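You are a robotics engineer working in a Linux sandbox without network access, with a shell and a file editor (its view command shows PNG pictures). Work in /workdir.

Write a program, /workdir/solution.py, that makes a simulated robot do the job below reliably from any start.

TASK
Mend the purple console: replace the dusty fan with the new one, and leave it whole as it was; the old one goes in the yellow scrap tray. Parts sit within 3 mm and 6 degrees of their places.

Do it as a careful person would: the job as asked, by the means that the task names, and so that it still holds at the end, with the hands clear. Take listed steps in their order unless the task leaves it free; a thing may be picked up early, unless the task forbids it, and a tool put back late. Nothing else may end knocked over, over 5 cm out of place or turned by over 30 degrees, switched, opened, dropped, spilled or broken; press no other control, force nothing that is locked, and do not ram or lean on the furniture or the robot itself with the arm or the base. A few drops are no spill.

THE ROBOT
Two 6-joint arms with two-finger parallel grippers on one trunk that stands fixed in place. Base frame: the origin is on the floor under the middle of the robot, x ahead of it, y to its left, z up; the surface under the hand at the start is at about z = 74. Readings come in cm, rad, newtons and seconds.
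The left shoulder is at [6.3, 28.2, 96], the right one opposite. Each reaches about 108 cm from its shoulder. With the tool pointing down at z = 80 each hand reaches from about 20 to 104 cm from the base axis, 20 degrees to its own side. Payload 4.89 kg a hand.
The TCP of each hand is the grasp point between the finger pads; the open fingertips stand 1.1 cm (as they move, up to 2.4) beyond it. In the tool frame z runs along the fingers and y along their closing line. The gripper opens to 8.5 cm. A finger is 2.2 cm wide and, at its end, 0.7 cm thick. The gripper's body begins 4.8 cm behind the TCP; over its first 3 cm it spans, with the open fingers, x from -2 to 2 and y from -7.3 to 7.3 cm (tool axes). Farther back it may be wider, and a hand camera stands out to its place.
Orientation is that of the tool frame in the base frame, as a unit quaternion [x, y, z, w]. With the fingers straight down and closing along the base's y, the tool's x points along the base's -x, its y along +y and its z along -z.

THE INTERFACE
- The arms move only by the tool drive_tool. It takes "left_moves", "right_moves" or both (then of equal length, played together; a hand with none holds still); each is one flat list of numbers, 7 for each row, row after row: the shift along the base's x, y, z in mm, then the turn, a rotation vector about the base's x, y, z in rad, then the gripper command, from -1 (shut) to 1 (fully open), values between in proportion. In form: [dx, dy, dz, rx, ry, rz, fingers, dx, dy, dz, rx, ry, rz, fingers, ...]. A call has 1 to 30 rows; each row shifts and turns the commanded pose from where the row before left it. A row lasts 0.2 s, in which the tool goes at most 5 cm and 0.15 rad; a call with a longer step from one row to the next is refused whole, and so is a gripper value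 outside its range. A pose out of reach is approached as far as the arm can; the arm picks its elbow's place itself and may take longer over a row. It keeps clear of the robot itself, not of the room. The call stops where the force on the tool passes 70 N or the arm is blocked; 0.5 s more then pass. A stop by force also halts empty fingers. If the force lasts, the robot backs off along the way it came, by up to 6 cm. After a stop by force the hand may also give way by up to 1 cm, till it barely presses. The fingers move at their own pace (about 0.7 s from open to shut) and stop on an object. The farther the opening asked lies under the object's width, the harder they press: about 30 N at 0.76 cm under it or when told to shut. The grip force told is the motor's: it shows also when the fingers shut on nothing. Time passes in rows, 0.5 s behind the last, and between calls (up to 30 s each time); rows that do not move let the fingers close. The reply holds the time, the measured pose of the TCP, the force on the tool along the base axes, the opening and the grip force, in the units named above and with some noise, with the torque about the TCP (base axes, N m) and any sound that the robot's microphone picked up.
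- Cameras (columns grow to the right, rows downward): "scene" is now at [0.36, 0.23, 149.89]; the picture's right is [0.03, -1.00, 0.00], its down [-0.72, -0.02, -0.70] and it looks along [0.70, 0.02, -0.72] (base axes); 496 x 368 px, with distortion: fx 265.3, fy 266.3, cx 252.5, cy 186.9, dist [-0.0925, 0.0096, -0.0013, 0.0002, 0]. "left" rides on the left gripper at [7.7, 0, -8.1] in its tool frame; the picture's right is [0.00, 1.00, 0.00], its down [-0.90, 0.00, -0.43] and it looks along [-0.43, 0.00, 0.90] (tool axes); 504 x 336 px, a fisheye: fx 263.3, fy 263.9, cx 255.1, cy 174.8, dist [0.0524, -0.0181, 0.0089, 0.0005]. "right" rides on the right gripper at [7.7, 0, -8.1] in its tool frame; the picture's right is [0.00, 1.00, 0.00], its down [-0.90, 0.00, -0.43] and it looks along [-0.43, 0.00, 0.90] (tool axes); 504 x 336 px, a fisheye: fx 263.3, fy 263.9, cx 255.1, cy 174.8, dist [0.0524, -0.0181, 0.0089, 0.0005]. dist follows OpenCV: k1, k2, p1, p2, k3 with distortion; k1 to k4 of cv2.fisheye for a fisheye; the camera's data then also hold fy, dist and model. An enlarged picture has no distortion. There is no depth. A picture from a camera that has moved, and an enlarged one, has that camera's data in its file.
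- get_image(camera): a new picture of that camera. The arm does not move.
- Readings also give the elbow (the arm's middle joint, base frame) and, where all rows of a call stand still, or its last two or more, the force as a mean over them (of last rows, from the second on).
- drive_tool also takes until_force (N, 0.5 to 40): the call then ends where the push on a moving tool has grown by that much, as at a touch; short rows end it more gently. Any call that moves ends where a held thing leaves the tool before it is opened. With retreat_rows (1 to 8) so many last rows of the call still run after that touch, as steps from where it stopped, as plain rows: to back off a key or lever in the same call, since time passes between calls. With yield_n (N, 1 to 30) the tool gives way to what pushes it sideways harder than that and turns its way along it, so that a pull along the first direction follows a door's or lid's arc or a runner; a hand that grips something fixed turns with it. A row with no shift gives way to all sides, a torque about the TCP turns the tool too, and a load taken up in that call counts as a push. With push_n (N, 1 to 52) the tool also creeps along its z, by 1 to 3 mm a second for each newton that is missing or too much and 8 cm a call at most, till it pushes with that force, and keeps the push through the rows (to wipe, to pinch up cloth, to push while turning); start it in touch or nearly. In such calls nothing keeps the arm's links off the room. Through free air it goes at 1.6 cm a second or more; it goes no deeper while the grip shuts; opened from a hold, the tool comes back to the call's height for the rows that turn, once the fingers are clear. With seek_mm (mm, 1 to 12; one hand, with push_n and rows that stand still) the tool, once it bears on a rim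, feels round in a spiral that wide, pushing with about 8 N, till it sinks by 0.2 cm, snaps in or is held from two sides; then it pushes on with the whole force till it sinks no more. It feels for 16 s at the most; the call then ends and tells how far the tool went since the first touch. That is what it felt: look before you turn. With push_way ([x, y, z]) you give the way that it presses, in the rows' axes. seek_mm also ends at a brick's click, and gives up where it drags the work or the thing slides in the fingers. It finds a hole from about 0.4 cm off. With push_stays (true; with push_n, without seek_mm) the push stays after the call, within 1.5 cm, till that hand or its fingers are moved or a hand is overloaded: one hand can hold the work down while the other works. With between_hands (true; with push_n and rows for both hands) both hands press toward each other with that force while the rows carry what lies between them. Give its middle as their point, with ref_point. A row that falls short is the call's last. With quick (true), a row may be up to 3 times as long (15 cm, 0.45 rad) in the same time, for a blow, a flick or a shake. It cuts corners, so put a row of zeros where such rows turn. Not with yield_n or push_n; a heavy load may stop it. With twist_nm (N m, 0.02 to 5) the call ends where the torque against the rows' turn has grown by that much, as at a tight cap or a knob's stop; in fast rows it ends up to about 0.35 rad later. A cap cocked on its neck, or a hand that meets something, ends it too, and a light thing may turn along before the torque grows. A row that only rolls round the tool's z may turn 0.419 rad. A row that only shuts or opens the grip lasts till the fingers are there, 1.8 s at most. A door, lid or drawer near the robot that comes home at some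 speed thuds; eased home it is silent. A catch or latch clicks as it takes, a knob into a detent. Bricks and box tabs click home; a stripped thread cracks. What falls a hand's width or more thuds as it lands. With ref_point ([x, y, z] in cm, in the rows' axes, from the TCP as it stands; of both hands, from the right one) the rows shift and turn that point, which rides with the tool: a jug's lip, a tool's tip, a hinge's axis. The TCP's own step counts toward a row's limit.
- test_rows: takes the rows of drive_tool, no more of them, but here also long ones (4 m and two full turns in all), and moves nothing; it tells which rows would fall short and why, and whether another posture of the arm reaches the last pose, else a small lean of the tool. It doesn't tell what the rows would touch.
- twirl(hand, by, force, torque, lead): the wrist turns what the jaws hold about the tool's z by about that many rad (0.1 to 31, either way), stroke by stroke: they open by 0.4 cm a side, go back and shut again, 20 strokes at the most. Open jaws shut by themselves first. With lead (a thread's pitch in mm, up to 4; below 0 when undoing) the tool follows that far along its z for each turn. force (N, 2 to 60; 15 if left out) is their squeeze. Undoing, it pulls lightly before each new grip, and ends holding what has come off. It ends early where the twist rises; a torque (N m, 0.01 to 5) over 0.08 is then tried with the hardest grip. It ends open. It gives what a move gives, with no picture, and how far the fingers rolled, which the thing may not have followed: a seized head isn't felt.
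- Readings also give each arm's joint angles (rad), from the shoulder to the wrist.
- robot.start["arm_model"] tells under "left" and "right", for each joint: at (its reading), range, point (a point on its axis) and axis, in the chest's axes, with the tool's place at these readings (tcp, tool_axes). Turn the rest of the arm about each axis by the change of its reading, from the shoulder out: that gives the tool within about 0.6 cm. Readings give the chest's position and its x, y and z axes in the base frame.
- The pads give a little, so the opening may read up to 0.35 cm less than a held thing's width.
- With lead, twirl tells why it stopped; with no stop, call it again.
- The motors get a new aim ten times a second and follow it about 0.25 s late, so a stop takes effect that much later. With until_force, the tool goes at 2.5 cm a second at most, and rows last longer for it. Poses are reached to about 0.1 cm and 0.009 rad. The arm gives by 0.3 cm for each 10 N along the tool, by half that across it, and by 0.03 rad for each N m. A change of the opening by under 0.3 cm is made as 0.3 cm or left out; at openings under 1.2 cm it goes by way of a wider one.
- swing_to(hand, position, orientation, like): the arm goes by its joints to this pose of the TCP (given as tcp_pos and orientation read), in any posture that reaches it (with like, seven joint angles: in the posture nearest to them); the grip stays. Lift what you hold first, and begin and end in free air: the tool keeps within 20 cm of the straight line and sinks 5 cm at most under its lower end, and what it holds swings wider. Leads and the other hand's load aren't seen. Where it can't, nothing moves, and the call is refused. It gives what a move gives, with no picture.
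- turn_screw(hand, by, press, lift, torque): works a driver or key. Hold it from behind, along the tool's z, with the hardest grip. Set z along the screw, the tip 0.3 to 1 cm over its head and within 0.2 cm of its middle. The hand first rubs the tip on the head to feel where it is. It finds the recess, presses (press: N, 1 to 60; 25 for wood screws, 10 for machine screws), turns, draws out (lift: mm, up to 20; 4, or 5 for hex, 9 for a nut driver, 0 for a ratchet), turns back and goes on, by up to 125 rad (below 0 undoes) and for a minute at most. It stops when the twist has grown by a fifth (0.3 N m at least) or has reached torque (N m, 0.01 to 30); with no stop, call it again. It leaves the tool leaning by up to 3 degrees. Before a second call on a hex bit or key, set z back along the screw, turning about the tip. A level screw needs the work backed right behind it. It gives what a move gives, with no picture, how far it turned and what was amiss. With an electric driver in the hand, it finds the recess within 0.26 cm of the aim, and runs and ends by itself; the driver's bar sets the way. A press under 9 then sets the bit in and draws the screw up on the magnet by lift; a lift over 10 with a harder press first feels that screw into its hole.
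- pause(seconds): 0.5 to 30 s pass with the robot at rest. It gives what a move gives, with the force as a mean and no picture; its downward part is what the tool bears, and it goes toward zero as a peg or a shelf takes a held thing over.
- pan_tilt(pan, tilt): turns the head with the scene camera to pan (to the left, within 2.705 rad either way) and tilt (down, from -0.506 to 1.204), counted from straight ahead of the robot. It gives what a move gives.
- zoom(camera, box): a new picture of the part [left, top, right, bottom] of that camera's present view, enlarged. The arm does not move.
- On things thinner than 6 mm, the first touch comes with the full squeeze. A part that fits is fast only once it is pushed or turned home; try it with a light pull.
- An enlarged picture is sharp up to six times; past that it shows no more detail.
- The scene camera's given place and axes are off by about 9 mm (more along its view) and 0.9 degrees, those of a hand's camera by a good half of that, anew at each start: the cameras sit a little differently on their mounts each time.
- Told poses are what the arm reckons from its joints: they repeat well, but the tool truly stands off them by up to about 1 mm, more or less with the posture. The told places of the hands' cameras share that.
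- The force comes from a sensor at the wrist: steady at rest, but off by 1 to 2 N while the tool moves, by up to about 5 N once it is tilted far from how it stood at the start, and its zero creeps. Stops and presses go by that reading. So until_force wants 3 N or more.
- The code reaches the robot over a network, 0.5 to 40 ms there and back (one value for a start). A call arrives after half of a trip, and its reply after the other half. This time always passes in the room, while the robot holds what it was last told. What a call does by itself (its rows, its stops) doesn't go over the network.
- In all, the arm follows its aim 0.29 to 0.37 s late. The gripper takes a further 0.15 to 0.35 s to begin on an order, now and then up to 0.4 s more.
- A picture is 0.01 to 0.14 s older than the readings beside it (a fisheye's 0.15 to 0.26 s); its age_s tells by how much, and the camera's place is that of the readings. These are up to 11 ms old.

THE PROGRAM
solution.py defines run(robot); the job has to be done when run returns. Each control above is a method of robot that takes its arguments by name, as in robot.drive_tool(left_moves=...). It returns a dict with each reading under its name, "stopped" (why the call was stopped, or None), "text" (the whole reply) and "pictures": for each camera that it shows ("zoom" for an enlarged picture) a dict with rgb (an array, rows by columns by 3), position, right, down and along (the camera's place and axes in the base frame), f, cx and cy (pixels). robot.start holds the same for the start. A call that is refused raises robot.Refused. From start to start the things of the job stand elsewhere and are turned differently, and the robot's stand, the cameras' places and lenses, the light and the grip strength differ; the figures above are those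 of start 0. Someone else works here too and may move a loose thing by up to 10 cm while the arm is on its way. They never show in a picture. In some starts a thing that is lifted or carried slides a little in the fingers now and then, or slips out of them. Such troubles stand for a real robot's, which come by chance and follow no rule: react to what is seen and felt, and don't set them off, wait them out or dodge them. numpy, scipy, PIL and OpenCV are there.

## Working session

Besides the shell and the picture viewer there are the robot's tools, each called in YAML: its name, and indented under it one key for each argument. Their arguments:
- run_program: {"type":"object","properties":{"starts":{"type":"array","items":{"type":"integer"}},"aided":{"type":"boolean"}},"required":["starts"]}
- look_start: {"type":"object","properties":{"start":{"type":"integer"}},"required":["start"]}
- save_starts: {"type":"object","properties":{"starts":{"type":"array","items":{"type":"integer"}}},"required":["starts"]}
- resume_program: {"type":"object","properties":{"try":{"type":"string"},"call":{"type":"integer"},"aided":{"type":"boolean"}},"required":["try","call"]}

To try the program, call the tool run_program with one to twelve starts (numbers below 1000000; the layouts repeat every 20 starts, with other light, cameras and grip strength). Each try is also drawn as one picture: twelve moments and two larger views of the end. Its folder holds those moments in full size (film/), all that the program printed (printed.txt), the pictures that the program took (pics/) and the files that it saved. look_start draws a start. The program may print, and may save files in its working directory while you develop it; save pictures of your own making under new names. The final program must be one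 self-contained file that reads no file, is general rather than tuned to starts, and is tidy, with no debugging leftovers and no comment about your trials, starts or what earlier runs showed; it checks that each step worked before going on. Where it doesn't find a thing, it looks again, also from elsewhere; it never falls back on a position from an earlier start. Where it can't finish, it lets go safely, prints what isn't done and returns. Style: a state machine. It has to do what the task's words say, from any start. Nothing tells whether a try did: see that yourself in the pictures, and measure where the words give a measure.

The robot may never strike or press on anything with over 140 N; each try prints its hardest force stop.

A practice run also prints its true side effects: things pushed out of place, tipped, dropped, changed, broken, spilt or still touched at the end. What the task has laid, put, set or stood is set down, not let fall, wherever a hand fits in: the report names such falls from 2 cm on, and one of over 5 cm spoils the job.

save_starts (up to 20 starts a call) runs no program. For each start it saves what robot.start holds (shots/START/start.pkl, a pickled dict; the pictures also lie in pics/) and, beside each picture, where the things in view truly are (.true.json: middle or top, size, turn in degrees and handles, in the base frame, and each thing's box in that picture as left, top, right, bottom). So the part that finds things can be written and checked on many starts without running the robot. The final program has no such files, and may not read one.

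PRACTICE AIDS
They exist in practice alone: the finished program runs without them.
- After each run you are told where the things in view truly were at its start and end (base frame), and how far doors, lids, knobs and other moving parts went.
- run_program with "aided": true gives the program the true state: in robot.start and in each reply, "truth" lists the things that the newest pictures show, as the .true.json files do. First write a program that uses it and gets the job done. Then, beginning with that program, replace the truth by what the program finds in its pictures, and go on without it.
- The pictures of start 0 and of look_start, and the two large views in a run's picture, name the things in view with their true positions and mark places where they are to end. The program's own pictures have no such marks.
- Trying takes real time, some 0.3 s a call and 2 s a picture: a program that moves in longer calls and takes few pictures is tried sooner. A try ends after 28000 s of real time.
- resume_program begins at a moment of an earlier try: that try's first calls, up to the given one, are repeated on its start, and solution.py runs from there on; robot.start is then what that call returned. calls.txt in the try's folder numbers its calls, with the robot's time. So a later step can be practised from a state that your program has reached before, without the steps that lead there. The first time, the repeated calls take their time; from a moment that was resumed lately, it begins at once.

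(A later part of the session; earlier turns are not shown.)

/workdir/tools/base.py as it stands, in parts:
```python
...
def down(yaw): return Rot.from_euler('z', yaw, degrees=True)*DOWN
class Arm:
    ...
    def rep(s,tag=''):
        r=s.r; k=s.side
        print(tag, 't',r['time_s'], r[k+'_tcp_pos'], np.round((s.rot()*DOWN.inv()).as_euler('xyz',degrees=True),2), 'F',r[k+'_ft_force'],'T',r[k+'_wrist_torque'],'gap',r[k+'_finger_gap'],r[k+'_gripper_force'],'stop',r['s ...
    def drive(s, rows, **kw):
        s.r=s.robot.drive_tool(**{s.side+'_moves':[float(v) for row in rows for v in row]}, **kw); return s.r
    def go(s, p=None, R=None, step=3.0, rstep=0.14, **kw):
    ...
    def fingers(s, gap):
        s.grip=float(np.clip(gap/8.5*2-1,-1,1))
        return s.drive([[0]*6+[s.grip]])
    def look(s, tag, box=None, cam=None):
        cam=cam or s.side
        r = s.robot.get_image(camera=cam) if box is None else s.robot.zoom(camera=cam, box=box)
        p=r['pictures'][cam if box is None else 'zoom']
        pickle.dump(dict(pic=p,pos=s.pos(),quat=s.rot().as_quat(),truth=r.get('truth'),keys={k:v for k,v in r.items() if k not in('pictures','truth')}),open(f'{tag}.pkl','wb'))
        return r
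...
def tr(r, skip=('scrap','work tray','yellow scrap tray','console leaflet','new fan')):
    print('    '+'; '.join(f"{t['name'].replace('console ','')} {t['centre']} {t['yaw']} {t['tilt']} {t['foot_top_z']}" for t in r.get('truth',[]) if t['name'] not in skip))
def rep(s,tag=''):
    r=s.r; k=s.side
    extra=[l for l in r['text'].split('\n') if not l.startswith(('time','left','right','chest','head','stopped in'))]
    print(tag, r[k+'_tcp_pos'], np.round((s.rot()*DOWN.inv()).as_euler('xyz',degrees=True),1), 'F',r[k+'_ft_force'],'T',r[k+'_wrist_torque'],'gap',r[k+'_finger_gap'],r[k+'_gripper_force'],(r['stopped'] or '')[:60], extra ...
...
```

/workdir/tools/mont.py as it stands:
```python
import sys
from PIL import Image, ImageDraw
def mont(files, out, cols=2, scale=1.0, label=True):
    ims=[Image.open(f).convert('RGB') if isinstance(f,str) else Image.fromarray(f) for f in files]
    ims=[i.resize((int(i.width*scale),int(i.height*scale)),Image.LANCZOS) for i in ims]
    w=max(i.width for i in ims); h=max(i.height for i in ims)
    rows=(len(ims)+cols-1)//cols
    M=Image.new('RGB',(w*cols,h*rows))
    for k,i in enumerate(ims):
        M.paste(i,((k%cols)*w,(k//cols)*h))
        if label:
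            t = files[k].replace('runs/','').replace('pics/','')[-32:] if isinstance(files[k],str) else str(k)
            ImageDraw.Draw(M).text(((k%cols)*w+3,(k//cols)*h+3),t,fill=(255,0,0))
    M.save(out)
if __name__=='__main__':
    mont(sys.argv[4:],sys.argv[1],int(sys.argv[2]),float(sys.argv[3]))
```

View /workdir/view/a.png

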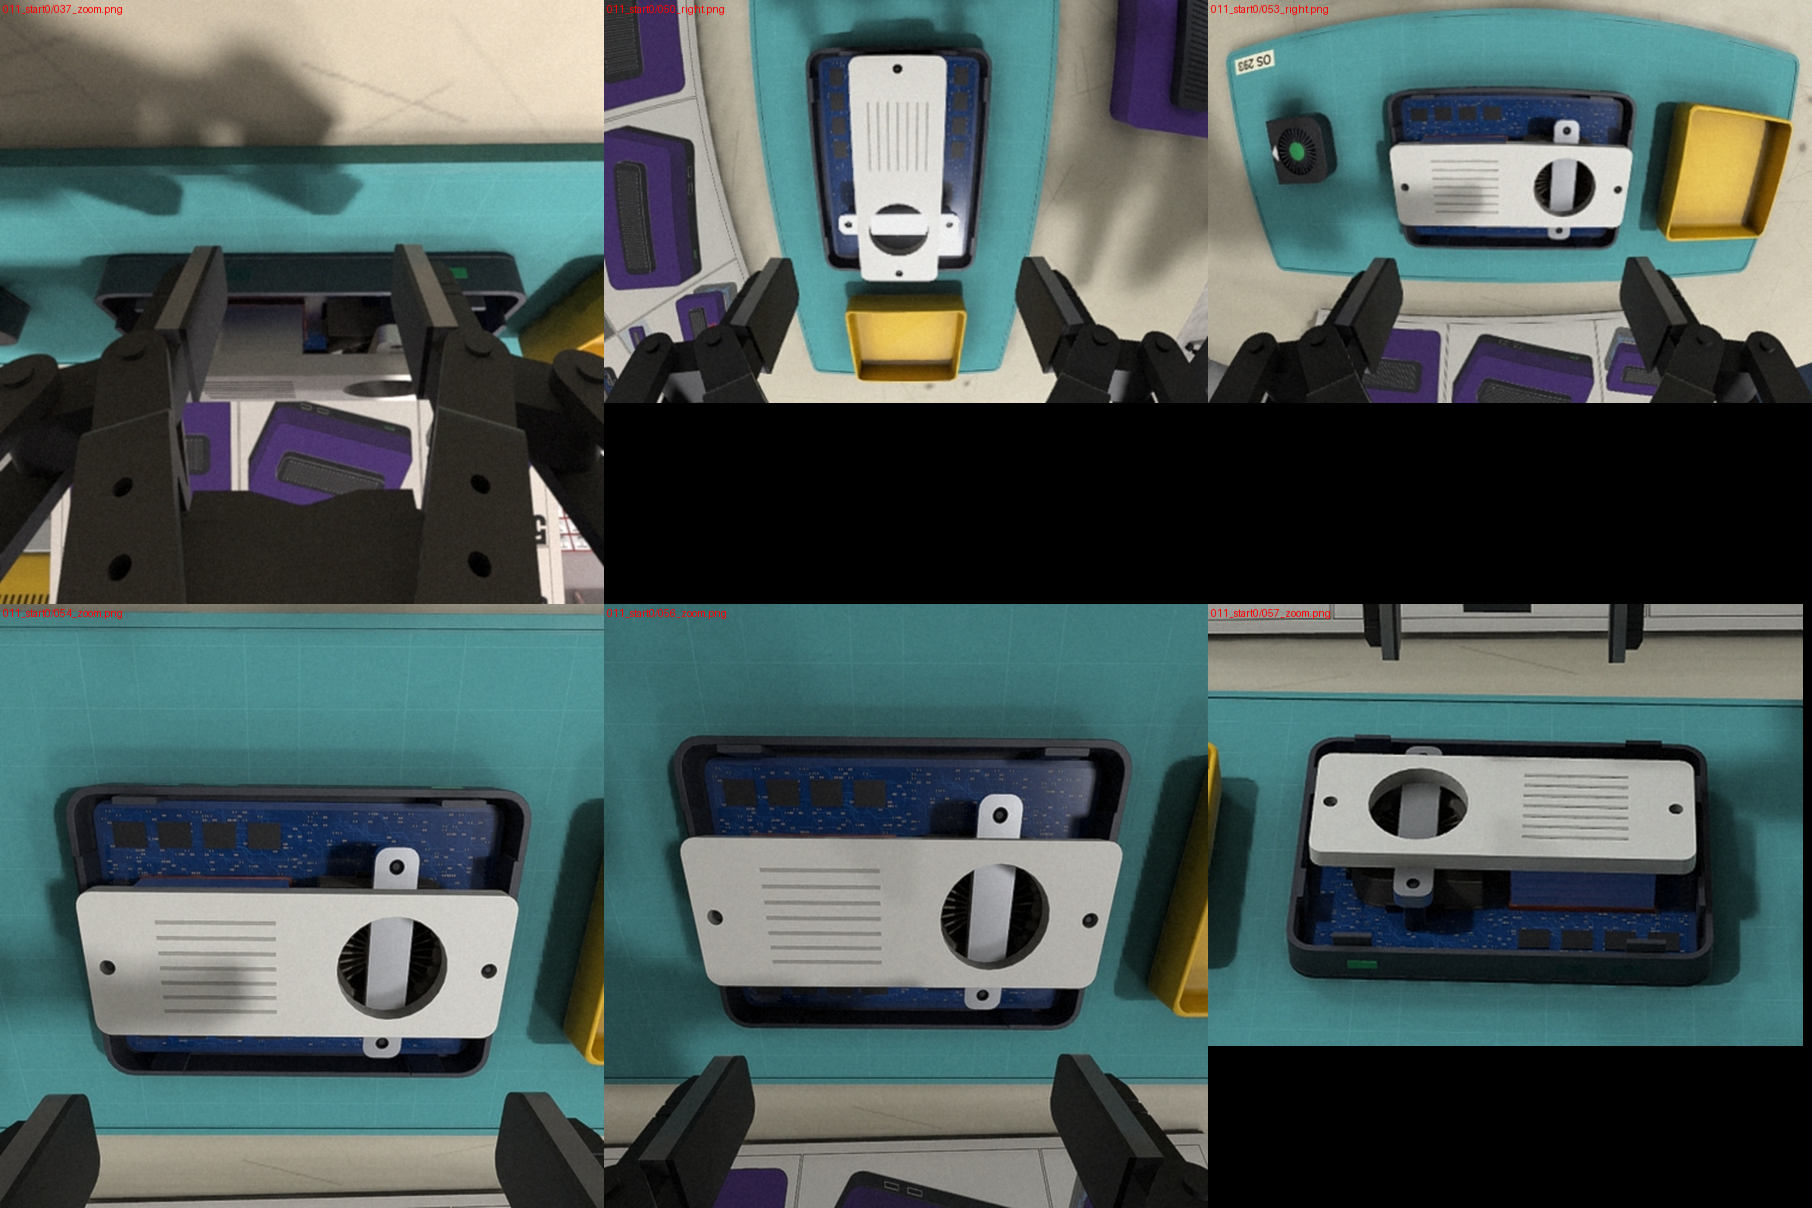

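```bash
cd /workdir; cat tools/base.py > solution.py; cat >> solution.py <<'EOF'
def run(robot):
    A=Arm(robot,'right',1)
    A.r=robot.pause(seconds=0.5)
    cx,cy=69.9,2.9
    A.go([cx,cy,86],down(90)); A.fingers(7.2)
    A.look('d0',[130,40,380,290])
    A.go([cx,cy,80.0],down(90),step=1); A.rep('down')
    A.look('d1')
    A.fingers(0); A.rep('grip')
    Z=[0]*6+[-1]
    for i in range(6):
        A.drive([[0,0,1.2,0,0,0,-1],Z,Z]); A.rep('A'); tr(A.r,skip=('scrap','work tray','yellow scrap tray','console leaflet','new fan','console cover','dusty fan','fan bracket'))
        if A.r['right_ft_force'][2]<-8: return
    A.go([cx,cy,86],down(90),step=1); A.rep('up')
    A.look('d2')
    A.go([46,12,86],down(90),step=2); A.rep('over')
    A.go([46,12,77],down(90),step=2); A.rep('over')
    A.go([46,12,75],down(90),step=0.2,until_force=4); A.rep('set')
    A.fingers(7.2); A.rep('open')
    A.go([46,12,86],down(90),step=2); 
    tr(A.look('d3'))
    A.go([cx+2,cy+3.6,86],down(0),step=3); A.fingers(3.5)
    tr(A.look('b0',[100,20,410,250]))
    A.go([cx+.05,cy+3.6,86],down(0),step=3)
    A.go([cx+.05,cy+3.6,79.65],down(0),step=1); A.rep('down')
    A.fingers(0); A.rep('grip')
    for i in range(6):
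        A.drive([[0,0,1.2,0,0,0,-1],Z,Z]); A.rep('A'); tr(A.r,skip=('scrap','work tray','yellow scrap tray','console leaflet','new fan','console cover','dusty fan','air duct'))
        if A.r['right_ft_force'][2]<-8: return
    A.go([cx,cy+3.6,86],down(0),step=1); A.rep('up')
    A.look('b1')
    A.go([50,-25,86],down(0),step=2); A.rep('over')
    A.go([50,-25,77.5],down(0),step=2); A.rep('over')
    A.go([50,-25,75],down(0),step=0.2,until_force=4); A.rep('set')
    A.fingers(3.5); A.rep('open')
    A.go([50,-25,86],down(0),step=2); A.fingers(8.5)
    tr(A.look('b2'))
    A.go([cx+4,cy+3.6,84],down(0),step=3)
    tr(A.look('f0',[100,20,410,250]))
    A.look('s0',[220,165,285,215],cam='scene')
EOF
```

```text
(no output)
```

resume_program:
  try: "runs/011_start0"
  call: 42
  aided: true

```text
start 0: the program ran to its end; ended at 126 s after 45 calls; force stops 0; side effects: none; picture: runs/012_start0/film.png
truly, at the start (base frame, cm): new fan middle [67.5, -14.5, 75.6], turned -90.0 degrees; console cover middle [69.5, 3.0, 78.5], turned -90.0 degrees; scrap top [69.5, 21.2, 75.1], turned -90.0 degrees; yellow scrap tray middle [69.5, 21.2, 76.0], turned -90.0 degrees; console case middle [69.5, 3.0, 76.6], turned -90.0 degrees; work tray middle [69.5, 3.0, 74.3], turned -90.0 degrees
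truly, at the end (base frame, cm): new fan middle [67.5, -14.5, 75.6], turned -90.0 degrees; air duct middle [46.0, 12.0, 74.4], turned -90.0 degrees; fan bracket middle [50.1, -25.0, 74.3], turned -90.0 degrees; console cover middle [45.9, -10.0, 75.9], turned -90.0 degrees; dusty fan middle [69.9, 6.5, 76.2], turned -90.0 degrees; scrap top [69.5, 21.2, 75.1], turned -90.0 degrees; console case middle [69.9, 2.9, 76.6], turned -90.0 degrees; work tray middle [69.5, 3.0, 74.3], turned -90.0 degrees; yellow scrap tray middle [69.5, 21.2, 76.0], turned -90.0 degrees; console leaflet middle [95.4, 1.8, 87.3], turned -88.0 degrees
0 0 [75.3, 77.1]; case [69.9, 2.9, 76.6] -90.0 0 [74.7, 78.6]
down [69.9, 6.49, 79.66] [-0.1  0.2 -0.1] F [0.2, -0.2, 0.2] T [0.03, 0.03, 0.02] gap 3.55 0.0  
grip [69.91, 6.5, 79.66] [-0.1  0.2  0.5] F [-0.2, 0.0, 0.0] T [0.01, -0.02, 0.01] gap 1.6 29.7  ['heard: pop']
A [69.9, 6.5, 79.81] [-0.1  0.2  0.5] F [0.5, 0.4, 0.5] T [-0.02, 0.07, -0.01] gap 1.6 29.8  
    fan bracket [70.0, 6.5, 77.6] -90.0 0 [77.3, 78.0]; case [69.9, 2.9, 76.6] -90.0 0 [74.7, 78.6]
A [69.93, 6.49, 79.9] [-0.1  0.2  0.5] F [0.2, 0.0, 0.1] T [0.01, 0.02, -0.01] gap 1.6 29.6  
    fan bracket [70.0, 6.5, 77.7] -90.0 0 [77.4, 78.1]; case [69.9, 2.9, 76.6] -90.0 0 [74.7, 78.6]
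A [69.94, 6.46, 80.08] [0.  0.2 0.3] F [0.1, 1.3, -0.4] T [0.14, 0.03, -0.09] gap 1.6 30.0  
    fan bracket [70.0, 6.5, 77.9] -90.0 0 [77.5, 78.2]; case [69.9, 2.9, 76.6] -90.0 0 [74.7, 78.6]
A [69.92, 6.47, 80.17] [-0.1  0.2  0.5] F [0.1, -0.3, -0.3] T [0.03, 0.02, -0.01] gap 1.6 30.4  
    fan bracket [70.0, 6.5, 78.0] -90.0 0 [77.6, 78.3]; case [69.9, 2.9, 76.6] -90.0 0 [74.7, 78.6]
A [69.92, 6.48, 80.28] [-0.1  0.2  0.5] F [0.2, -0.2, -0.1] T [0.01, 0.02, -0.01] gap 1.6 29.8  
    fan bracket [70.0, 6.5, 78.1] -90.0 0 [77.7, 78.4]; case [69.9, 2.9, 76.6] -90.0 0 [74.7, 78.6]
A [69.92, 6.48, 80.43] [-0.1  0.2  0.5] F [0.0, -0.1, 0.0] T [0.01, 0.0, -0.01] gap 1.6 29.9  
    fan bracket [70.0, 6.5, 78.2] -90.0 0 [77.9, 78.6]; case [69.9, 2.9, 76.6] -90.0 0 [74.7, 78.6]
up [69.9, 6.48, 85.99] [-0.1 -0.3 -0.1] F [-0.1, 0.1, 0.0] T [-0.01, -0.02, -0.02] gap 1.6 30.1  
over [49.96, -25.05, 85.99] [ 0.1  0.  -0.1] F [0.1, -0.4, -0.3] T [0.05, 0.01, -0.02] gap 1.6 29.8  
over [50.01, -25.05, 77.51] [ 0.1  0.1 -0.1] F [0.0, -0.3, 0.3] T [0.04, 0.01, 0.01] gap 1.6 30.1  
set [49.99, -25.03, 76.54] [ 0.1  0.1 -0.1] F [0.6, 0.1, 0.6] T [-0.02, 0.06, 0.01] gap 1.6 29.6 stopped in row 8 (right hand): the force on the tool changed 
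open [49.99, -25.03, 76.54] [ 0.1  0.1 -0.1] F [0.4, -0.4, 0.2] T [0.04, 0.06, 0.02] gap 3.48 0.1  
    air duct [46.0, 12.0, 74.4] -90.0 0 [74.0, 74.9]; fan bracket [50.1, -25.0, 74.3] -90.0 0 [74.0, 74.7]; cover [45.9, -10.0, 75.9] -90.0 0 [74.0, 77.9]; dusty fan [69.9, 6.5, 76.2] -90.0 0 [75.3, 77.1]; case [69.9, 2.9, 76.6] -90.0 0 [74.7, 78.6]
    air duct [46.0, 12.0, 74.4] -90.0 0 [74.0, 74.9]; fan bracket [50.1, -25.0, 74.3] -90.0 0 [74.0, 74.7]; cover [45.9, -10.0, 75.9] -90.0 0 [74.0, 77.9]; dusty fan [69.9, 6.5, 76.2] -90.0 0 [75.3, 77.1]; case [69.9, 2.9, 76.6] -90.0 0 [74.7, 78.6]
```

```bash
cd /workdir; d=$(ls -d runs/* | tail -1); head -22 $d/printed.txt; tail -3 $d/calls.txt; python3 tools/mont.py view/a.png 3 1.2 $(ls $d/pics/*.png | tail -7 | sed 5d)
```

```text
down [69.93, 2.93, 80.01] [ 0.1  0.1 89.8] F [0.1, -0.2, -0.1] T [0.01, 0.03, 0.01] gap 7.25 0.0  
grip [69.93, 2.94, 80.05] [-0.   0.2 89.8] F [0.4, -0.3, 0.2] T [0.02, 0.06, 0.01] gap 5.75 29.7  
A [69.91, 2.95, 80.16] [-0.   0.2 89.8] F [0.0, -0.2, 0.1] T [0.02, 0.02, 0.0] gap 5.75 29.8  
    air duct [69.9, 2.9, 78.5] -90.0 0 [78.0, 78.9]; case [69.9, 2.9, 76.6] -90.0 0 [74.7, 78.6]
A [69.93, 2.94, 80.23] [-0.   0.2 89.8] F [0.2, 0.1, -0.1] T [-0.02, 0.05, -0.01] gap 5.75 29.6  
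    air duct [69.9, 2.9, 78.6] -90.0 0 [78.1, 79.0]; case [69.9, 2.9, 76.6] -90.0 0 [74.7, 78.6]
A [69.93, 2.94, 80.38] [-0.   0.2 89.8] F [0.0, -0.2, -0.3] T [0.02, 0.0, -0.01] gap 5.75 29.4  
    air duct [69.9, 2.9, 78.7] -90.0 0 [78.2, 79.2]; case [69.9, 2.9, 76.6] -90.0 0 [74.7, 78.6]
A [69.94, 2.94, 80.46] [-0.   0.2 89.8] F [0.2, -0.2, -0.5] T [0.04, 0.03, -0.01] gap 5.75 29.5  
    air duct [69.9, 2.9, 78.8] -90.0 0 [78.3, 79.3]; case [69.9, 2.9, 76.6] -90.0 0 [74.7, 78.6]
A [69.94, 2.95, 80.63] [-0.   0.2 89.8] F [0.2, -0.2, -0.3] T [0.03, 0.03, 0.0] gap 5.75 29.4  
    air duct [69.9, 2.9, 78.9] -90.0 0 [78.5, 79.4]; case [69.9, 2.9, 76.6] -90.0 0 [74.7, 78.6]
A [69.92, 2.94, 80.71] [-0.   0.2 89.8] F [0.1, -0.1, -0.6] T [0.01, 0.02, 0.0] gap 5.75 29.7  
    air duct [69.9, 2.9, 79.0] -90.0 0 [78.5, 79.5]; case [69.9, 2.9, 76.6] -90.0 0 [74.7, 78.6]
up [69.91, 2.84, 86.05] [ 0.   0.  90.3] F [0.0, 0.2, -0.5] T [-0.03, 0.02, 0.0] gap 5.75 29.6  
over [45.96, 11.92, 86.03] [ 0.2  0.  89.8] F [0.1, -0.1, -0.1] T [0.02, 0.02, 0.0] gap 5.75 29.7  
over [46.08, 12.03, 76.97] [ 0.2  0.  89.8] F [0.0, -0.3, 0.1] T [0.04, -0.01, 0.01] gap 5.75 29.6  
set [46.01, 12.01, 76.11] [-0.4  0.1 89.8] F [0.1, 0.1, 1.1] T [-0.08, 0.05, 0.0] gap 5.75 30.0 stopped in row 7 (right hand): the force on the tool changed 
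open [46.0, 12.01, 76.11] [-0.4  0.1 89.8] F [0.2, 0.1, 0.4] T [-0.02, 0.03, 0.01] gap 7.25 0.0  
    air duct [46.0, 12.0, 74.4] -90.0 0 [74.0, 74.9]; fan bracket [70.0, 6.5, 77.5] -90.0 0 [77.1, 77.8]; cover [45.9, -10.0, 75.9] -90.0 0 [74.0, 77.9]; dusty fan [69.9, 6.5, 76.2] -90.0 0 [75.3, 77.1]; case [69.9, 2.9, 76.6] -90.0 0 [74.7, 78.6]
    air duct [46.0, 12.0, 74.4] -90.0 0 [74.0, 74.9]; fan bracket [70.0, 6.5, 77.5] -90.0 0 [77.1, 77.8]; cover [45.9, -10.0, 75.9] -90.0 0 [74.0, 77.9]; dusty fan [69.9, 6.5, 76.2] -90.0 0 [75.3, 77.1]; case [69.9, 2.9, 76.6] -90.0 0 [74.7, 78.6]
down [69.9, 6.49, 79.66] [-0.1  0.2 -0.1] F [0.2, -0.2, 0.2] T [0.03, 0.03, 0.02] gap 3.55 0.0  
85 126.2 s drive_tool
86 126.2 s zoom
87 126.3 s zoom
```

View /workdir/view/a.png

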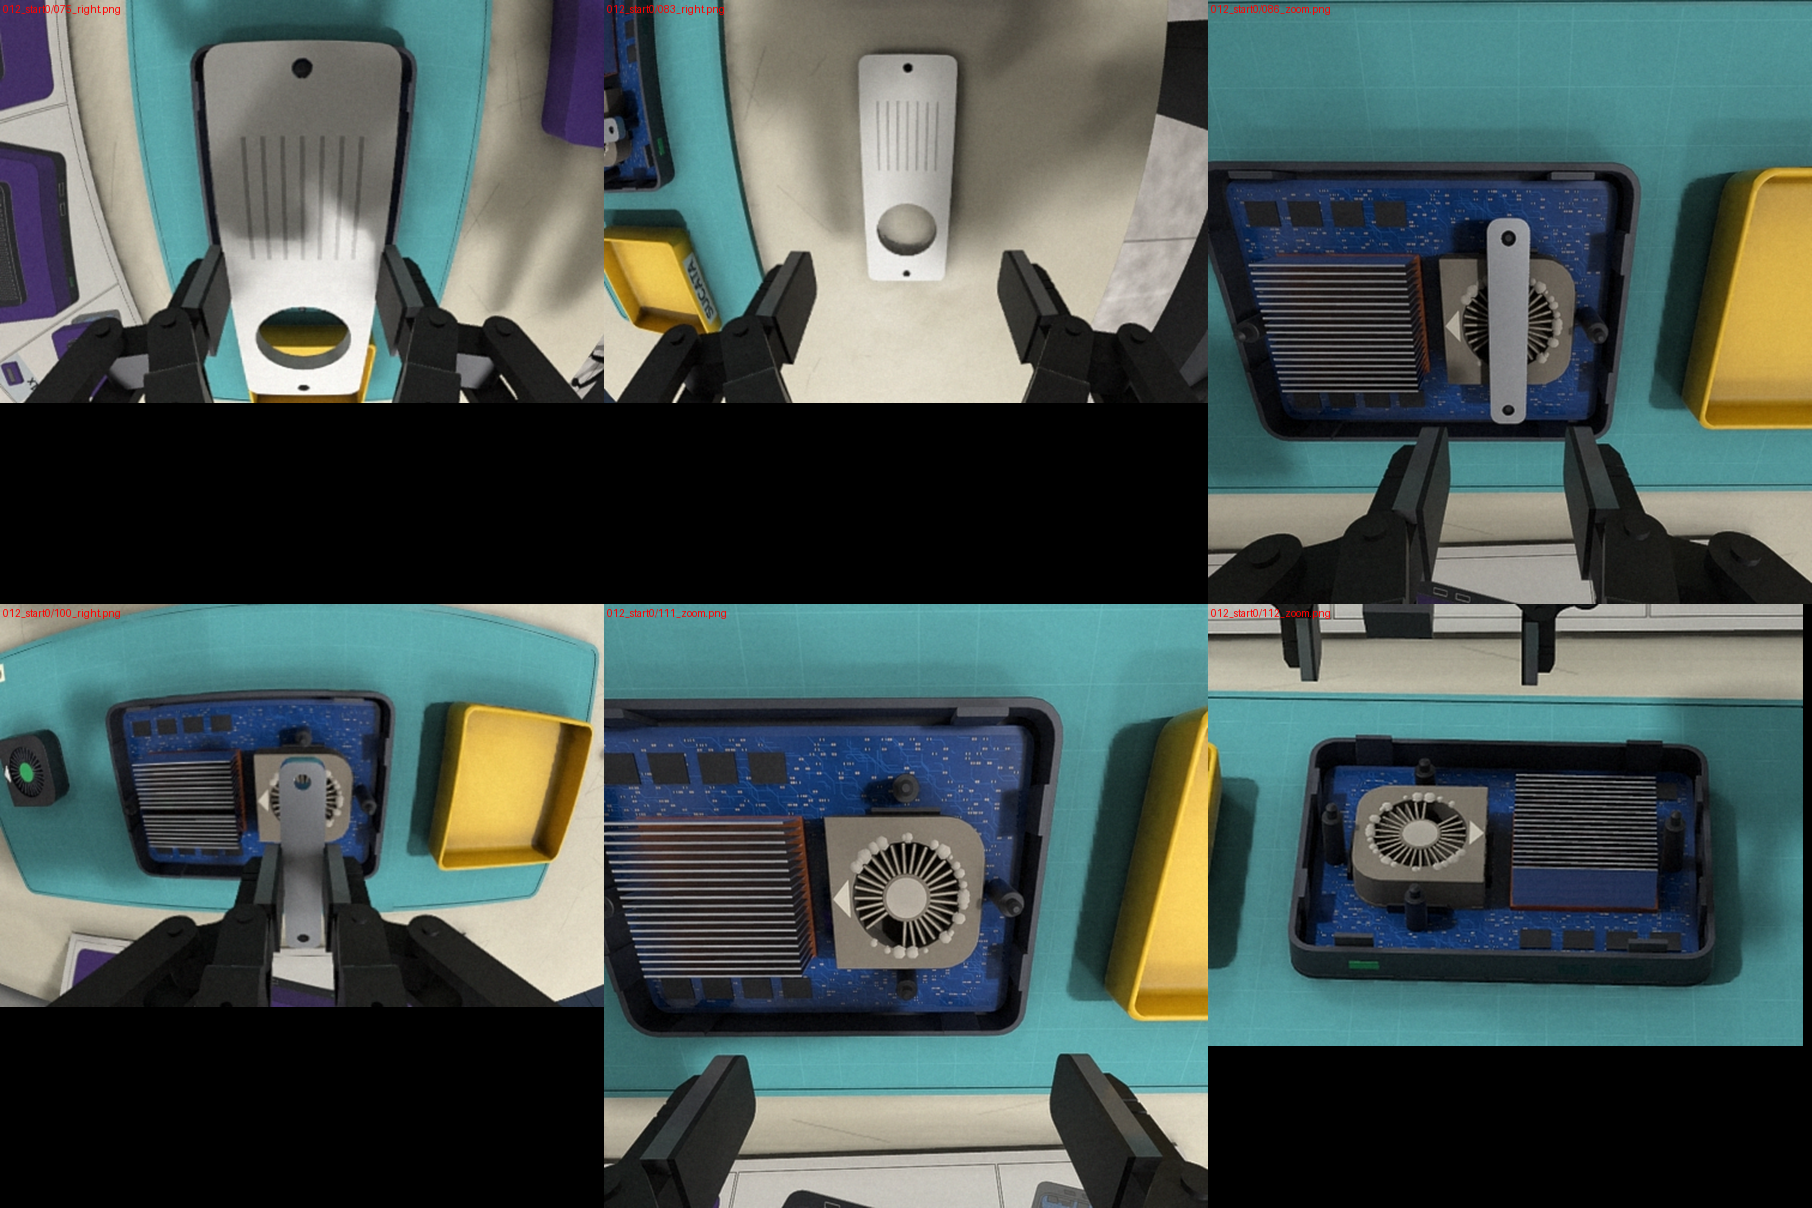

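```bash
cd /workdir; cat tools/base.py > solution.py; cat >> solution.py <<'EOF'
def run(robot):
    A=Arm(robot,'right',1)
    A.r=robot.pause(seconds=0.5)
    cx,cy=69.9,2.9
    SK=('scrap','work tray','yellow scrap tray','console leaflet','console cover','air duct','fan bracket')
    A.go([cx,cy+1.6,84],down(90)); A.fingers(6.8)
    A.look('d0',[130,40,380,290])
    A.go([cx,cy+1.6,78.2],down(90),step=0.5,until_force=5); A.rep('down')
    A.look('d1')
    A.fingers(0); A.rep('grip')
    Z=[0]*6+[-1]
    for i in range(4):
        A.drive([[0,0,1.2,0,0,0,-1],Z,Z]); A.rep('A'); tr(A.r,SK)
        if A.r['right_ft_force'][2]<-8: return
    A.go([cx,cy+1.6,86],down(90),step=1); A.rep('up')
    A.look('d2')
    A.go([69.5,21.2-2,86],down(90),step=2); A.rep('over')
    A.go([69.5,21.2-2,79],down(90),step=2); A.rep('over')
    A.go([69.5,21.2-2,77],down(90),step=0.2,until_force=4); A.rep('set')
    A.fingers(6.6); A.rep('open')
    A.go([69.5,21.2-2,86],down(90),step=2); A.fingers(8.5)
    tr(A.look('d3'))
    A.go([cx,cy+6,83],down(90),step=3)
    A.look('e0',[100,20,410,250])
    A.go([cx+4,cy+3.6,83],down(0),step=3)
    tr(A.look('e1',[100,20,410,250]))
    A.go([cx-2,cy+3.6,81],Rot.from_euler('y',-20,degrees=True)*down(0),step=3)
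    tr(A.look('e2',[130,60,380,280]))
    A.go([cx,cy+3.6,86],down(0),step=3)
    A.look('s0',[225,178,268,210],cam='scene')
EOF
```

```text
(no output)
```

resume_program:
  try: "runs/012_start0"
  call: 85
  aided: true

```text
start 0: the program ran to its end; ended at 162 s after 28 calls; force stops 0; side effects: none; picture: runs/013_start0/film.png
truly, at the start (base frame, cm): new fan middle [67.5, -14.5, 75.6], turned -90.0 degrees; console cover middle [69.5, 3.0, 78.5], turned -90.0 degrees; scrap top [69.5, 21.2, 75.1], turned -90.0 degrees; yellow scrap tray middle [69.5, 21.2, 76.0], turned -90.0 degrees; console case middle [69.5, 3.0, 76.6], turned -90.0 degrees; work tray middle [69.5, 3.0, 74.3], turned -90.0 degrees
truly, at the end (base frame, cm): new fan middle [67.5, -14.5, 75.6], turned -90.0 degrees; air duct middle [46.0, 12.0, 74.4], turned -90.0 degrees; fan bracket middle [50.1, -25.0, 74.3], turned -90.0 degrees; console cover middle [45.9, -10.0, 75.9], turned -90.0 degrees; dusty fan middle [69.5, 21.2, 76.0], turned -90.0 degrees; scrap top [69.5, 21.2, 75.1], turned -90.0 degrees; console case middle [69.9, 2.9, 76.6], turned -90.0 degrees; work tray middle [69.5, 3.0, 74.3], turned -90.0 degrees; yellow scrap tray middle [69.5, 21.2, 76.0], turned -90.0 degrees; console leaflet middle [95.4, 1.8, 87.3], turned -88.0 degrees
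down [69.84, 4.49, 78.28] [-0.2 -0.2 90.2] F [0.4, 0.1, 0.2] T [-0.02, 0.04, 0.01] gap 6.8 0.0  
grip [69.91, 4.47, 78.3] [ 0.1 -0.2 90.2] F [0.6, -0.1, 3.1] T [-0.03, 0.11, 0.01] gap 5.6 29.8  
A [69.9, 4.47, 78.31] [ 0.1 -0.2 90.2] F [0.5, 0.1, 0.5] T [-0.03, 0.09, 0.0] gap 5.6 30.0  
    new fan [67.5, -14.5, 75.6] -90.0 0 [74.7, 76.5]; dusty fan [69.9, 6.5, 76.2] -90.0 0 [75.3, 77.1]; case [69.9, 2.9, 76.6] -90.0 0 [74.7, 78.6]
A [69.91, 4.49, 78.46] [ 0.1 -0.2 90.2] F [0.2, 0.0, -0.1] T [-0.03, 0.04, 0.0] gap 5.6 29.7  
    new fan [67.5, -14.5, 75.6] -90.0 0 [74.7, 76.5]; dusty fan [69.9, 6.5, 76.3] -90.0 0 [75.4, 77.2]; case [69.9, 2.9, 76.6] -90.0 0 [74.7, 78.6]
A [69.91, 4.5, 78.6] [ 0.1 -0.2 90.2] F [0.2, 0.2, -0.3] T [-0.05, 0.03, -0.01] gap 5.6 29.6  
    new fan [67.5, -14.5, 75.6] -90.0 0 [74.7, 76.5]; dusty fan [69.9, 6.5, 76.5] -90.0 0 [75.6, 77.4]; case [69.9, 2.9, 76.6] -90.0 0 [74.7, 78.6]
A [69.91, 4.46, 78.69] [ 0.1 -0.2 90.2] F [0.1, 0.0, -0.5] T [-0.04, 0.01, 0.0] gap 5.6 29.7  
    new fan [67.5, -14.5, 75.6] -90.0 0 [74.7, 76.5]; dusty fan [69.9, 6.5, 76.6] -90.0 0 [75.7, 77.5]; case [69.9, 2.9, 76.6] -90.0 0 [74.7, 78.6]
up [69.85, 4.53, 85.98] [ 0.1 -0.2 90.2] F [0.1, 0.1, -0.6] T [-0.04, 0.01, -0.02] gap 5.6 30.0  
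over [69.53, 19.19, 85.99] [ 0.1  0.2 89.7] F [0.0, -0.1, -0.6] T [0.0, -0.01, -0.01] gap 5.6 29.8  
over [69.52, 19.2, 78.99] [-0.2 -0.1 90.1] F [0.1, -0.1, -0.2] T [-0.01, 0.03, 0.01] gap 5.6 30.0  
set [69.54, 19.22, 78.15] [-0.1 -0.1 90.1] F [0.1, -0.3, 1.1] T [0.02, 0.07, 0.04] gap 5.6 29.6 stopped in row 7 (right hand): the force on the tool changed 
open [69.54, 19.21, 78.15] [-0.1 -0.1 90.1] F [0.5, -0.2, 0.4] T [0.01, 0.07, 0.03] gap 6.6 0.0  
    air duct [46.0, 12.0, 74.4] -90.0 0 [74.0, 74.9]; fan bracket [50.1, -25.0, 74.3] -90.0 0 [74.0, 74.7]; cover [45.9, -10.0, 75.9] -90.0 0 [74.0, 77.9]; dusty fan [69.5, 21.2, 76.0] -90.0 0 [75.1, 76.9]; case [69.9, 2.9, 76.6] -90.0 0 [74.7, 78.6]
    air duct [46.0, 12.0, 74.4] -90.0 0 [74.0, 74.9]; fan bracket [50.1, -25.0, 74.3] -90.0 0 [74.0, 74.7]; cover [45.9, -10.0, 75.9] -90.0 0 [74.0, 77.9]; dusty fan [69.5, 21.2, 76.0] -90.0 0 [75.1, 76.9]; case [69.9, 2.9, 76.6] -90.0 0 [74.7, 78.6]
    air duct [46.0, 12.0, 74.4] -90.0 0 [74.0, 74.9]; fan bracket [50.1, -25.0, 74.3] -90.0 0 [74.0, 74.7]; cover [45.9, -10.0, 75.9] -90.0 0 [74.0, 77.9]; dusty fan [69.5, 21.2, 76.0] -90.0 0 [75.1, 76.9]; case [69.9, 2.9, 76.6] -90.0 0 [74.7, 78.6]
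```

```bash
cd /workdir; d=$(ls -d runs/* | tail -1); head -3 $d/printed.txt; tail -3 $d/calls.txt; python3 tools/mont.py view/a.png 3 1.2 $(ls $d/pics/*.png | tail -6)
```

```text
down [69.84, 4.49, 78.28] [-0.2 -0.2 90.2] F [0.4, 0.1, 0.2] T [-0.02, 0.04, 0.01] gap 6.8 0.0  
grip [69.91, 4.47, 78.3] [ 0.1 -0.2 90.2] F [0.6, -0.1, 3.1] T [-0.03, 0.11, 0.01] gap 5.6 29.8  
A [69.9, 4.47, 78.31] [ 0.1 -0.2 90.2] F [0.5, 0.1, 0.5] T [-0.03, 0.09, 0.0] gap 5.6 30.0  
111 160.9 s zoom
112 162.2 s drive_tool
113 162.2 s zoom
```

View /workdir/view/a.png

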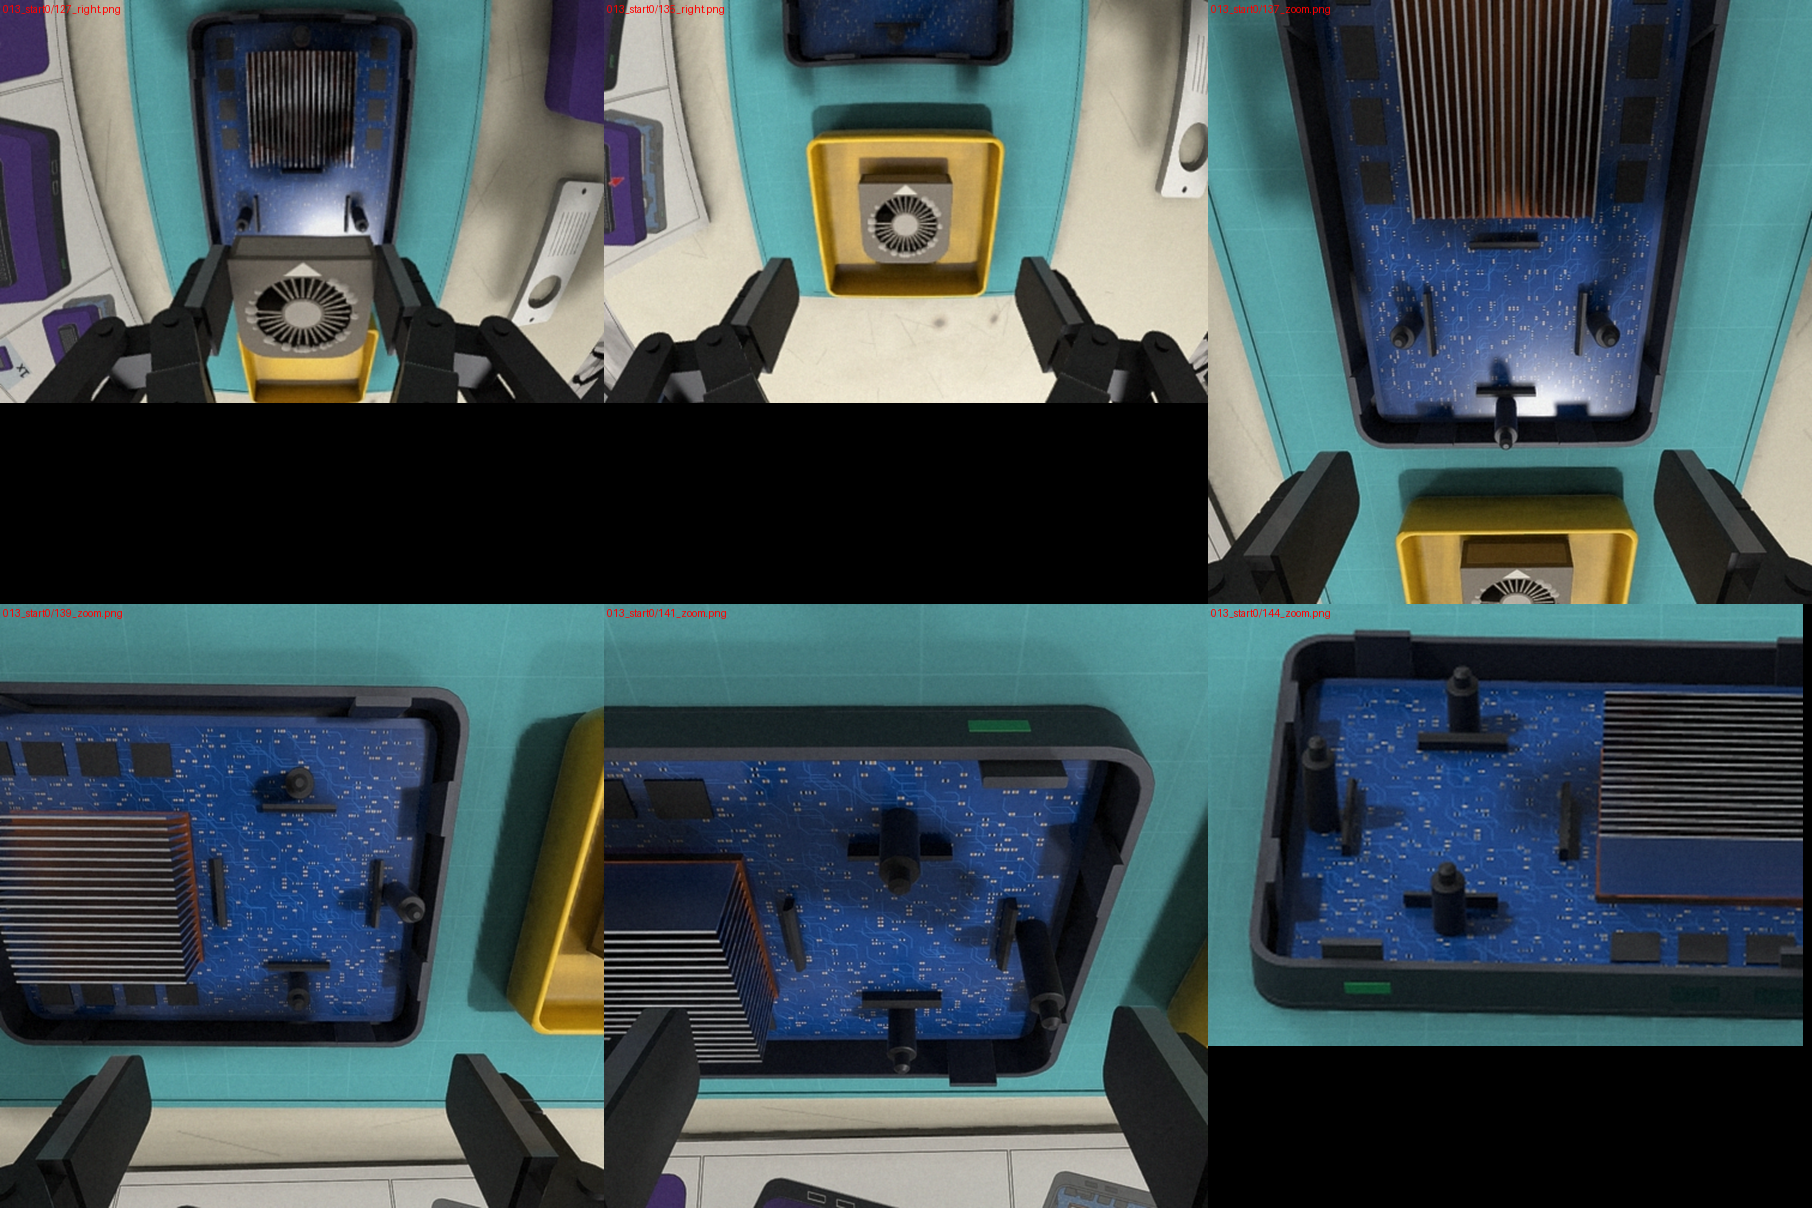

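```bash
cd /workdir
cat tools/base.py > solution.py; cat >> solution.py <<'EOF'
def run(robot):
    A=Arm(robot,'right',1)
    A.r=robot.pause(seconds=0.5)
    cx,cy=69.9,2.9
    SK=('scrap','work tray','yellow scrap tray','console leaflet','console cover','air duct','fan bracket','dusty fan')
    A.go([67.5,-14.5-2,86],down(90)); A.fingers(7.2)
    A.look('n0')
    A.go([67.5,-14.5-2,77.65],down(90),step=1); A.rep('down')
    A.fingers(0); A.rep('grip')
    A.go([67.5,-14.5-2,83],down(90),step=1); A.look('n1')
    A.go([cx,cy+1.6,83],down(90),step=2); A.rep('over')
    A.look('n2')
    for dx,dy in ((0,0),(0.15,0),(0.3,0),(0,0.15),(0,0.3),(0,-0.3),(0,0)):
        A.go([cx+dx,cy+1.6+dy,80.5],down(90),step=1); A.rep(f'-- {dx} {dy}')
        A.go([cx+dx,cy+1.6+dy,77.9],down(90),step=0.2,until_force=5); A.rep('set'); tr(A.r,SK)
    A.fingers(6.6); A.rep('open')
    A.go([cx,cy+1.6,86],down(90),step=2); tr(A.look('n3'),SK)
    SK=('scrap','work tray','yellow scrap tray','console leaflet','console cover','air duct','new fan','dusty fan')
    A.go([50.05,-25,86],down(0),step=3); A.fingers(3.5); A.look('b0')
    A.go([50.05,-25,76.55],down(0),step=1); A.fingers(0); A.rep('grip')
    A.go([50.05,-25,83],down(0),step=1); A.look('b1')
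    A.go([cx,cy+3.6,83],down(0),step=2); tr(A.look('b2'),SK)
    for dx,dy in ((0.3,0),(0.15,0),(0,0.3),(0,0.15),(0,0)):
        A.go([cx+dx,cy+3.6+dy,81],down(0),step=1); A.rep(f'-- {dx} {dy}')
        A.go([cx+dx,cy+3.6+dy,79.3],down(0),step=0.2,until_force=4); A.rep('set'); tr(A.r,SK)
    Z=[0]*6+[-1]
    for i in range(8):
        A.drive([[0,0,-1.0,0,0,0,-1],Z,Z]); A.rep('A')
        if 'heard' in A.r['text']: break
    tr(A.r,SK)
EOF
```

```text
(no output)
```

resume_program:
  try: "runs/013_start0"
  call: 112
  aided: true

```text
start 0: the program ran to its end; ended at 252 s after 54 calls; force stops 0; side effects: co bracket is still touched; picture: runs/014_start0/film.png
truly, at the start (base frame, cm): new fan middle [67.5, -14.5, 75.6], turned -90.0 degrees; console cover middle [69.5, 3.0, 78.5], turned -90.0 degrees; scrap top [69.5, 21.2, 75.1], turned -90.0 degrees; yellow scrap tray middle [69.5, 21.2, 76.0], turned -90.0 degrees; console case middle [69.5, 3.0, 76.6], turned -90.0 degrees; work tray middle [69.5, 3.0, 74.3], turned -90.0 degrees
truly, at the end (base frame, cm): new fan middle [70.0, 6.5, 76.2], turned -91.0 degrees; air duct middle [46.0, 12.0, 74.4], turned -90.0 degrees; fan bracket middle [70.0, 6.5, 77.5], turned -90.0 degrees; console cover middle [45.9, -10.0, 75.9], turned -90.0 degrees; dusty fan middle [69.5, 21.2, 76.0], turned -90.0 degrees; scrap top [69.5, 21.2, 75.1], turned -90.0 degrees; console case middle [69.9, 2.9, 76.6], turned -90.0 degrees; work tray middle [69.5, 3.0, 74.3], turned -90.0 degrees; yellow scrap tray middle [69.5, 21.2, 76.0], turned -90.0 degrees; console leaflet middle [95.4, 1.8, 87.3], turned -88.0 degrees
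6] T [0.0, 0.04, 0.0] gap 1.6 29.2 stopped in row 7 (right hand): the force on the tool changed 
    fan bracket [70.3, 6.5, 78.0] -90.0 0 [77.7, 78.4]; case [69.9, 2.9, 76.6] -90.0 0 [74.7, 78.6]
-- 0.15 0 [70.01, 6.53, 80.96] [-0.5  0.   0. ] F [0.0, -0.4, -0.2] T [0.05, 0.01, -0.02] gap 1.6 29.3  
set [70.01, 6.52, 80.21] [-0.3  0.   0. ] F [-1.6, -0.4, 1.7] T [0.0, 0.01, 0.01] gap 1.6 30.0 stopped in row 7 (right hand): the force on the tool changed 
    fan bracket [70.0, 6.5, 78.0] -90.0 0 [77.6, 78.3]; case [69.9, 2.9, 76.6] -90.0 0 [74.7, 78.6]
-- 0 0.3 [69.91, 6.81, 81.0] [0.2 0.  0. ] F [0.3, -0.5, 0.0] T [0.06, 0.05, -0.01] gap 1.6 30.1  
set [69.94, 6.83, 80.29] [0.2 0.  0. ] F [0.2, -0.1, 0.2] T [-0.01, 0.03, 0.01] gap 1.6 29.4 stopped in row 7 (right hand): the force on the tool changed 
    fan bracket [70.0, 6.8, 78.1] -90.0 0 [77.7, 78.4]; case [69.9, 2.9, 76.6] -90.0 0 [74.7, 78.6]
-- 0 0.15 [69.82, 6.63, 80.95] [0.2 0.  0. ] F [0.0, -0.2, 0.1] T [0.01, 0.0, -0.01] gap 1.6 29.2  
set [69.94, 6.58, 80.18] [-0.3 -0.1  0. ] F [-0.2, -0.1, 0.2] T [-0.01, -0.02, 0.01] gap 1.6 29.9 stopped in row 7 (right hand): the force on the tool changed 
    fan bracket [70.0, 6.6, 77.9] -90.0 1 [77.6, 78.3]; case [69.9, 2.9, 76.6] -90.0 0 [74.7, 78.6]
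-- 0 0 [69.83, 6.62, 80.96] [0.2 0.  0. ] F [0.5, -0.4, -0.2] T [0.04, 0.08, 0.0] gap 1.6 30.3  
set [69.95, 6.46, 79.81] [0.2 0.  0. ] F [-0.1, 0.3, 1.0] T [0.0, 0.03, 0.01] gap 1.6 29.7 stopped in row 9 (right hand): the force on the tool changed 
    fan bracket [69.9, 6.5, 77.6] -90.0 0 [77.3, 78.0]; case [69.9, 2.9, 76.6] -90.0 0 [74.7, 78.6]
A [69.96, 6.48, 79.81] [-0.3 -0.1  0. ] F [0.3, 0.5, 2.7] T [0.0, 0.05, 0.01] gap 1.6 30.2  
A [69.96, 6.49, 79.8] [-0.3 -0.1  0. ] F [0.6, 0.2, 4.4] T [0.02, 0.01, 0.02] gap 1.6 29.5  
A [69.97, 6.5, 79.8] [-0.3 -0.1  0. ] F [-0.9, 0.0, 6.8] T [-0.05, 0.09, 0.01] gap 1.6 30.2  
A [69.99, 6.51, 79.79] [-0.2 -0.1  0. ] F [-0.9, -0.1, 8.3] T [-0.01, 0.02, 0.02] gap 1.6 30.1  
A [69.97, 6.54, 79.81] [-0.3 -0.1  0. ] F [-1.6, -0.7, 10.2] T [0.0, 0.06, 0.02] gap 1.6 29.6  
A [69.97, 6.53, 79.81] [-0.1 -0.1  0. ] F [-2.7, 0.2, 13.1] T [0.03, 0.07, 0.02] gap 1.6 29.8  
A [69.98, 6.54, 79.8] [-0.3 -0.2  0. ] F [-1.8, -0.9, 13.1] T [0.02, 0.07, 0.02] gap 1.6 30.3  
A [69.95, 6.53, 79.7] [-0.2 -0.1  0. ] F [-3.8, -2.3, 15.9] T [-0.02, 0.14, 0.01] gap 1.6 29.3  ['heard: snap']
    fan bracket [70.0, 6.5, 77.5] -90.0 0 [77.1, 77.8]; case [69.9, 2.9, 76.6] -90.0 0 [74.7, 78.6]
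```

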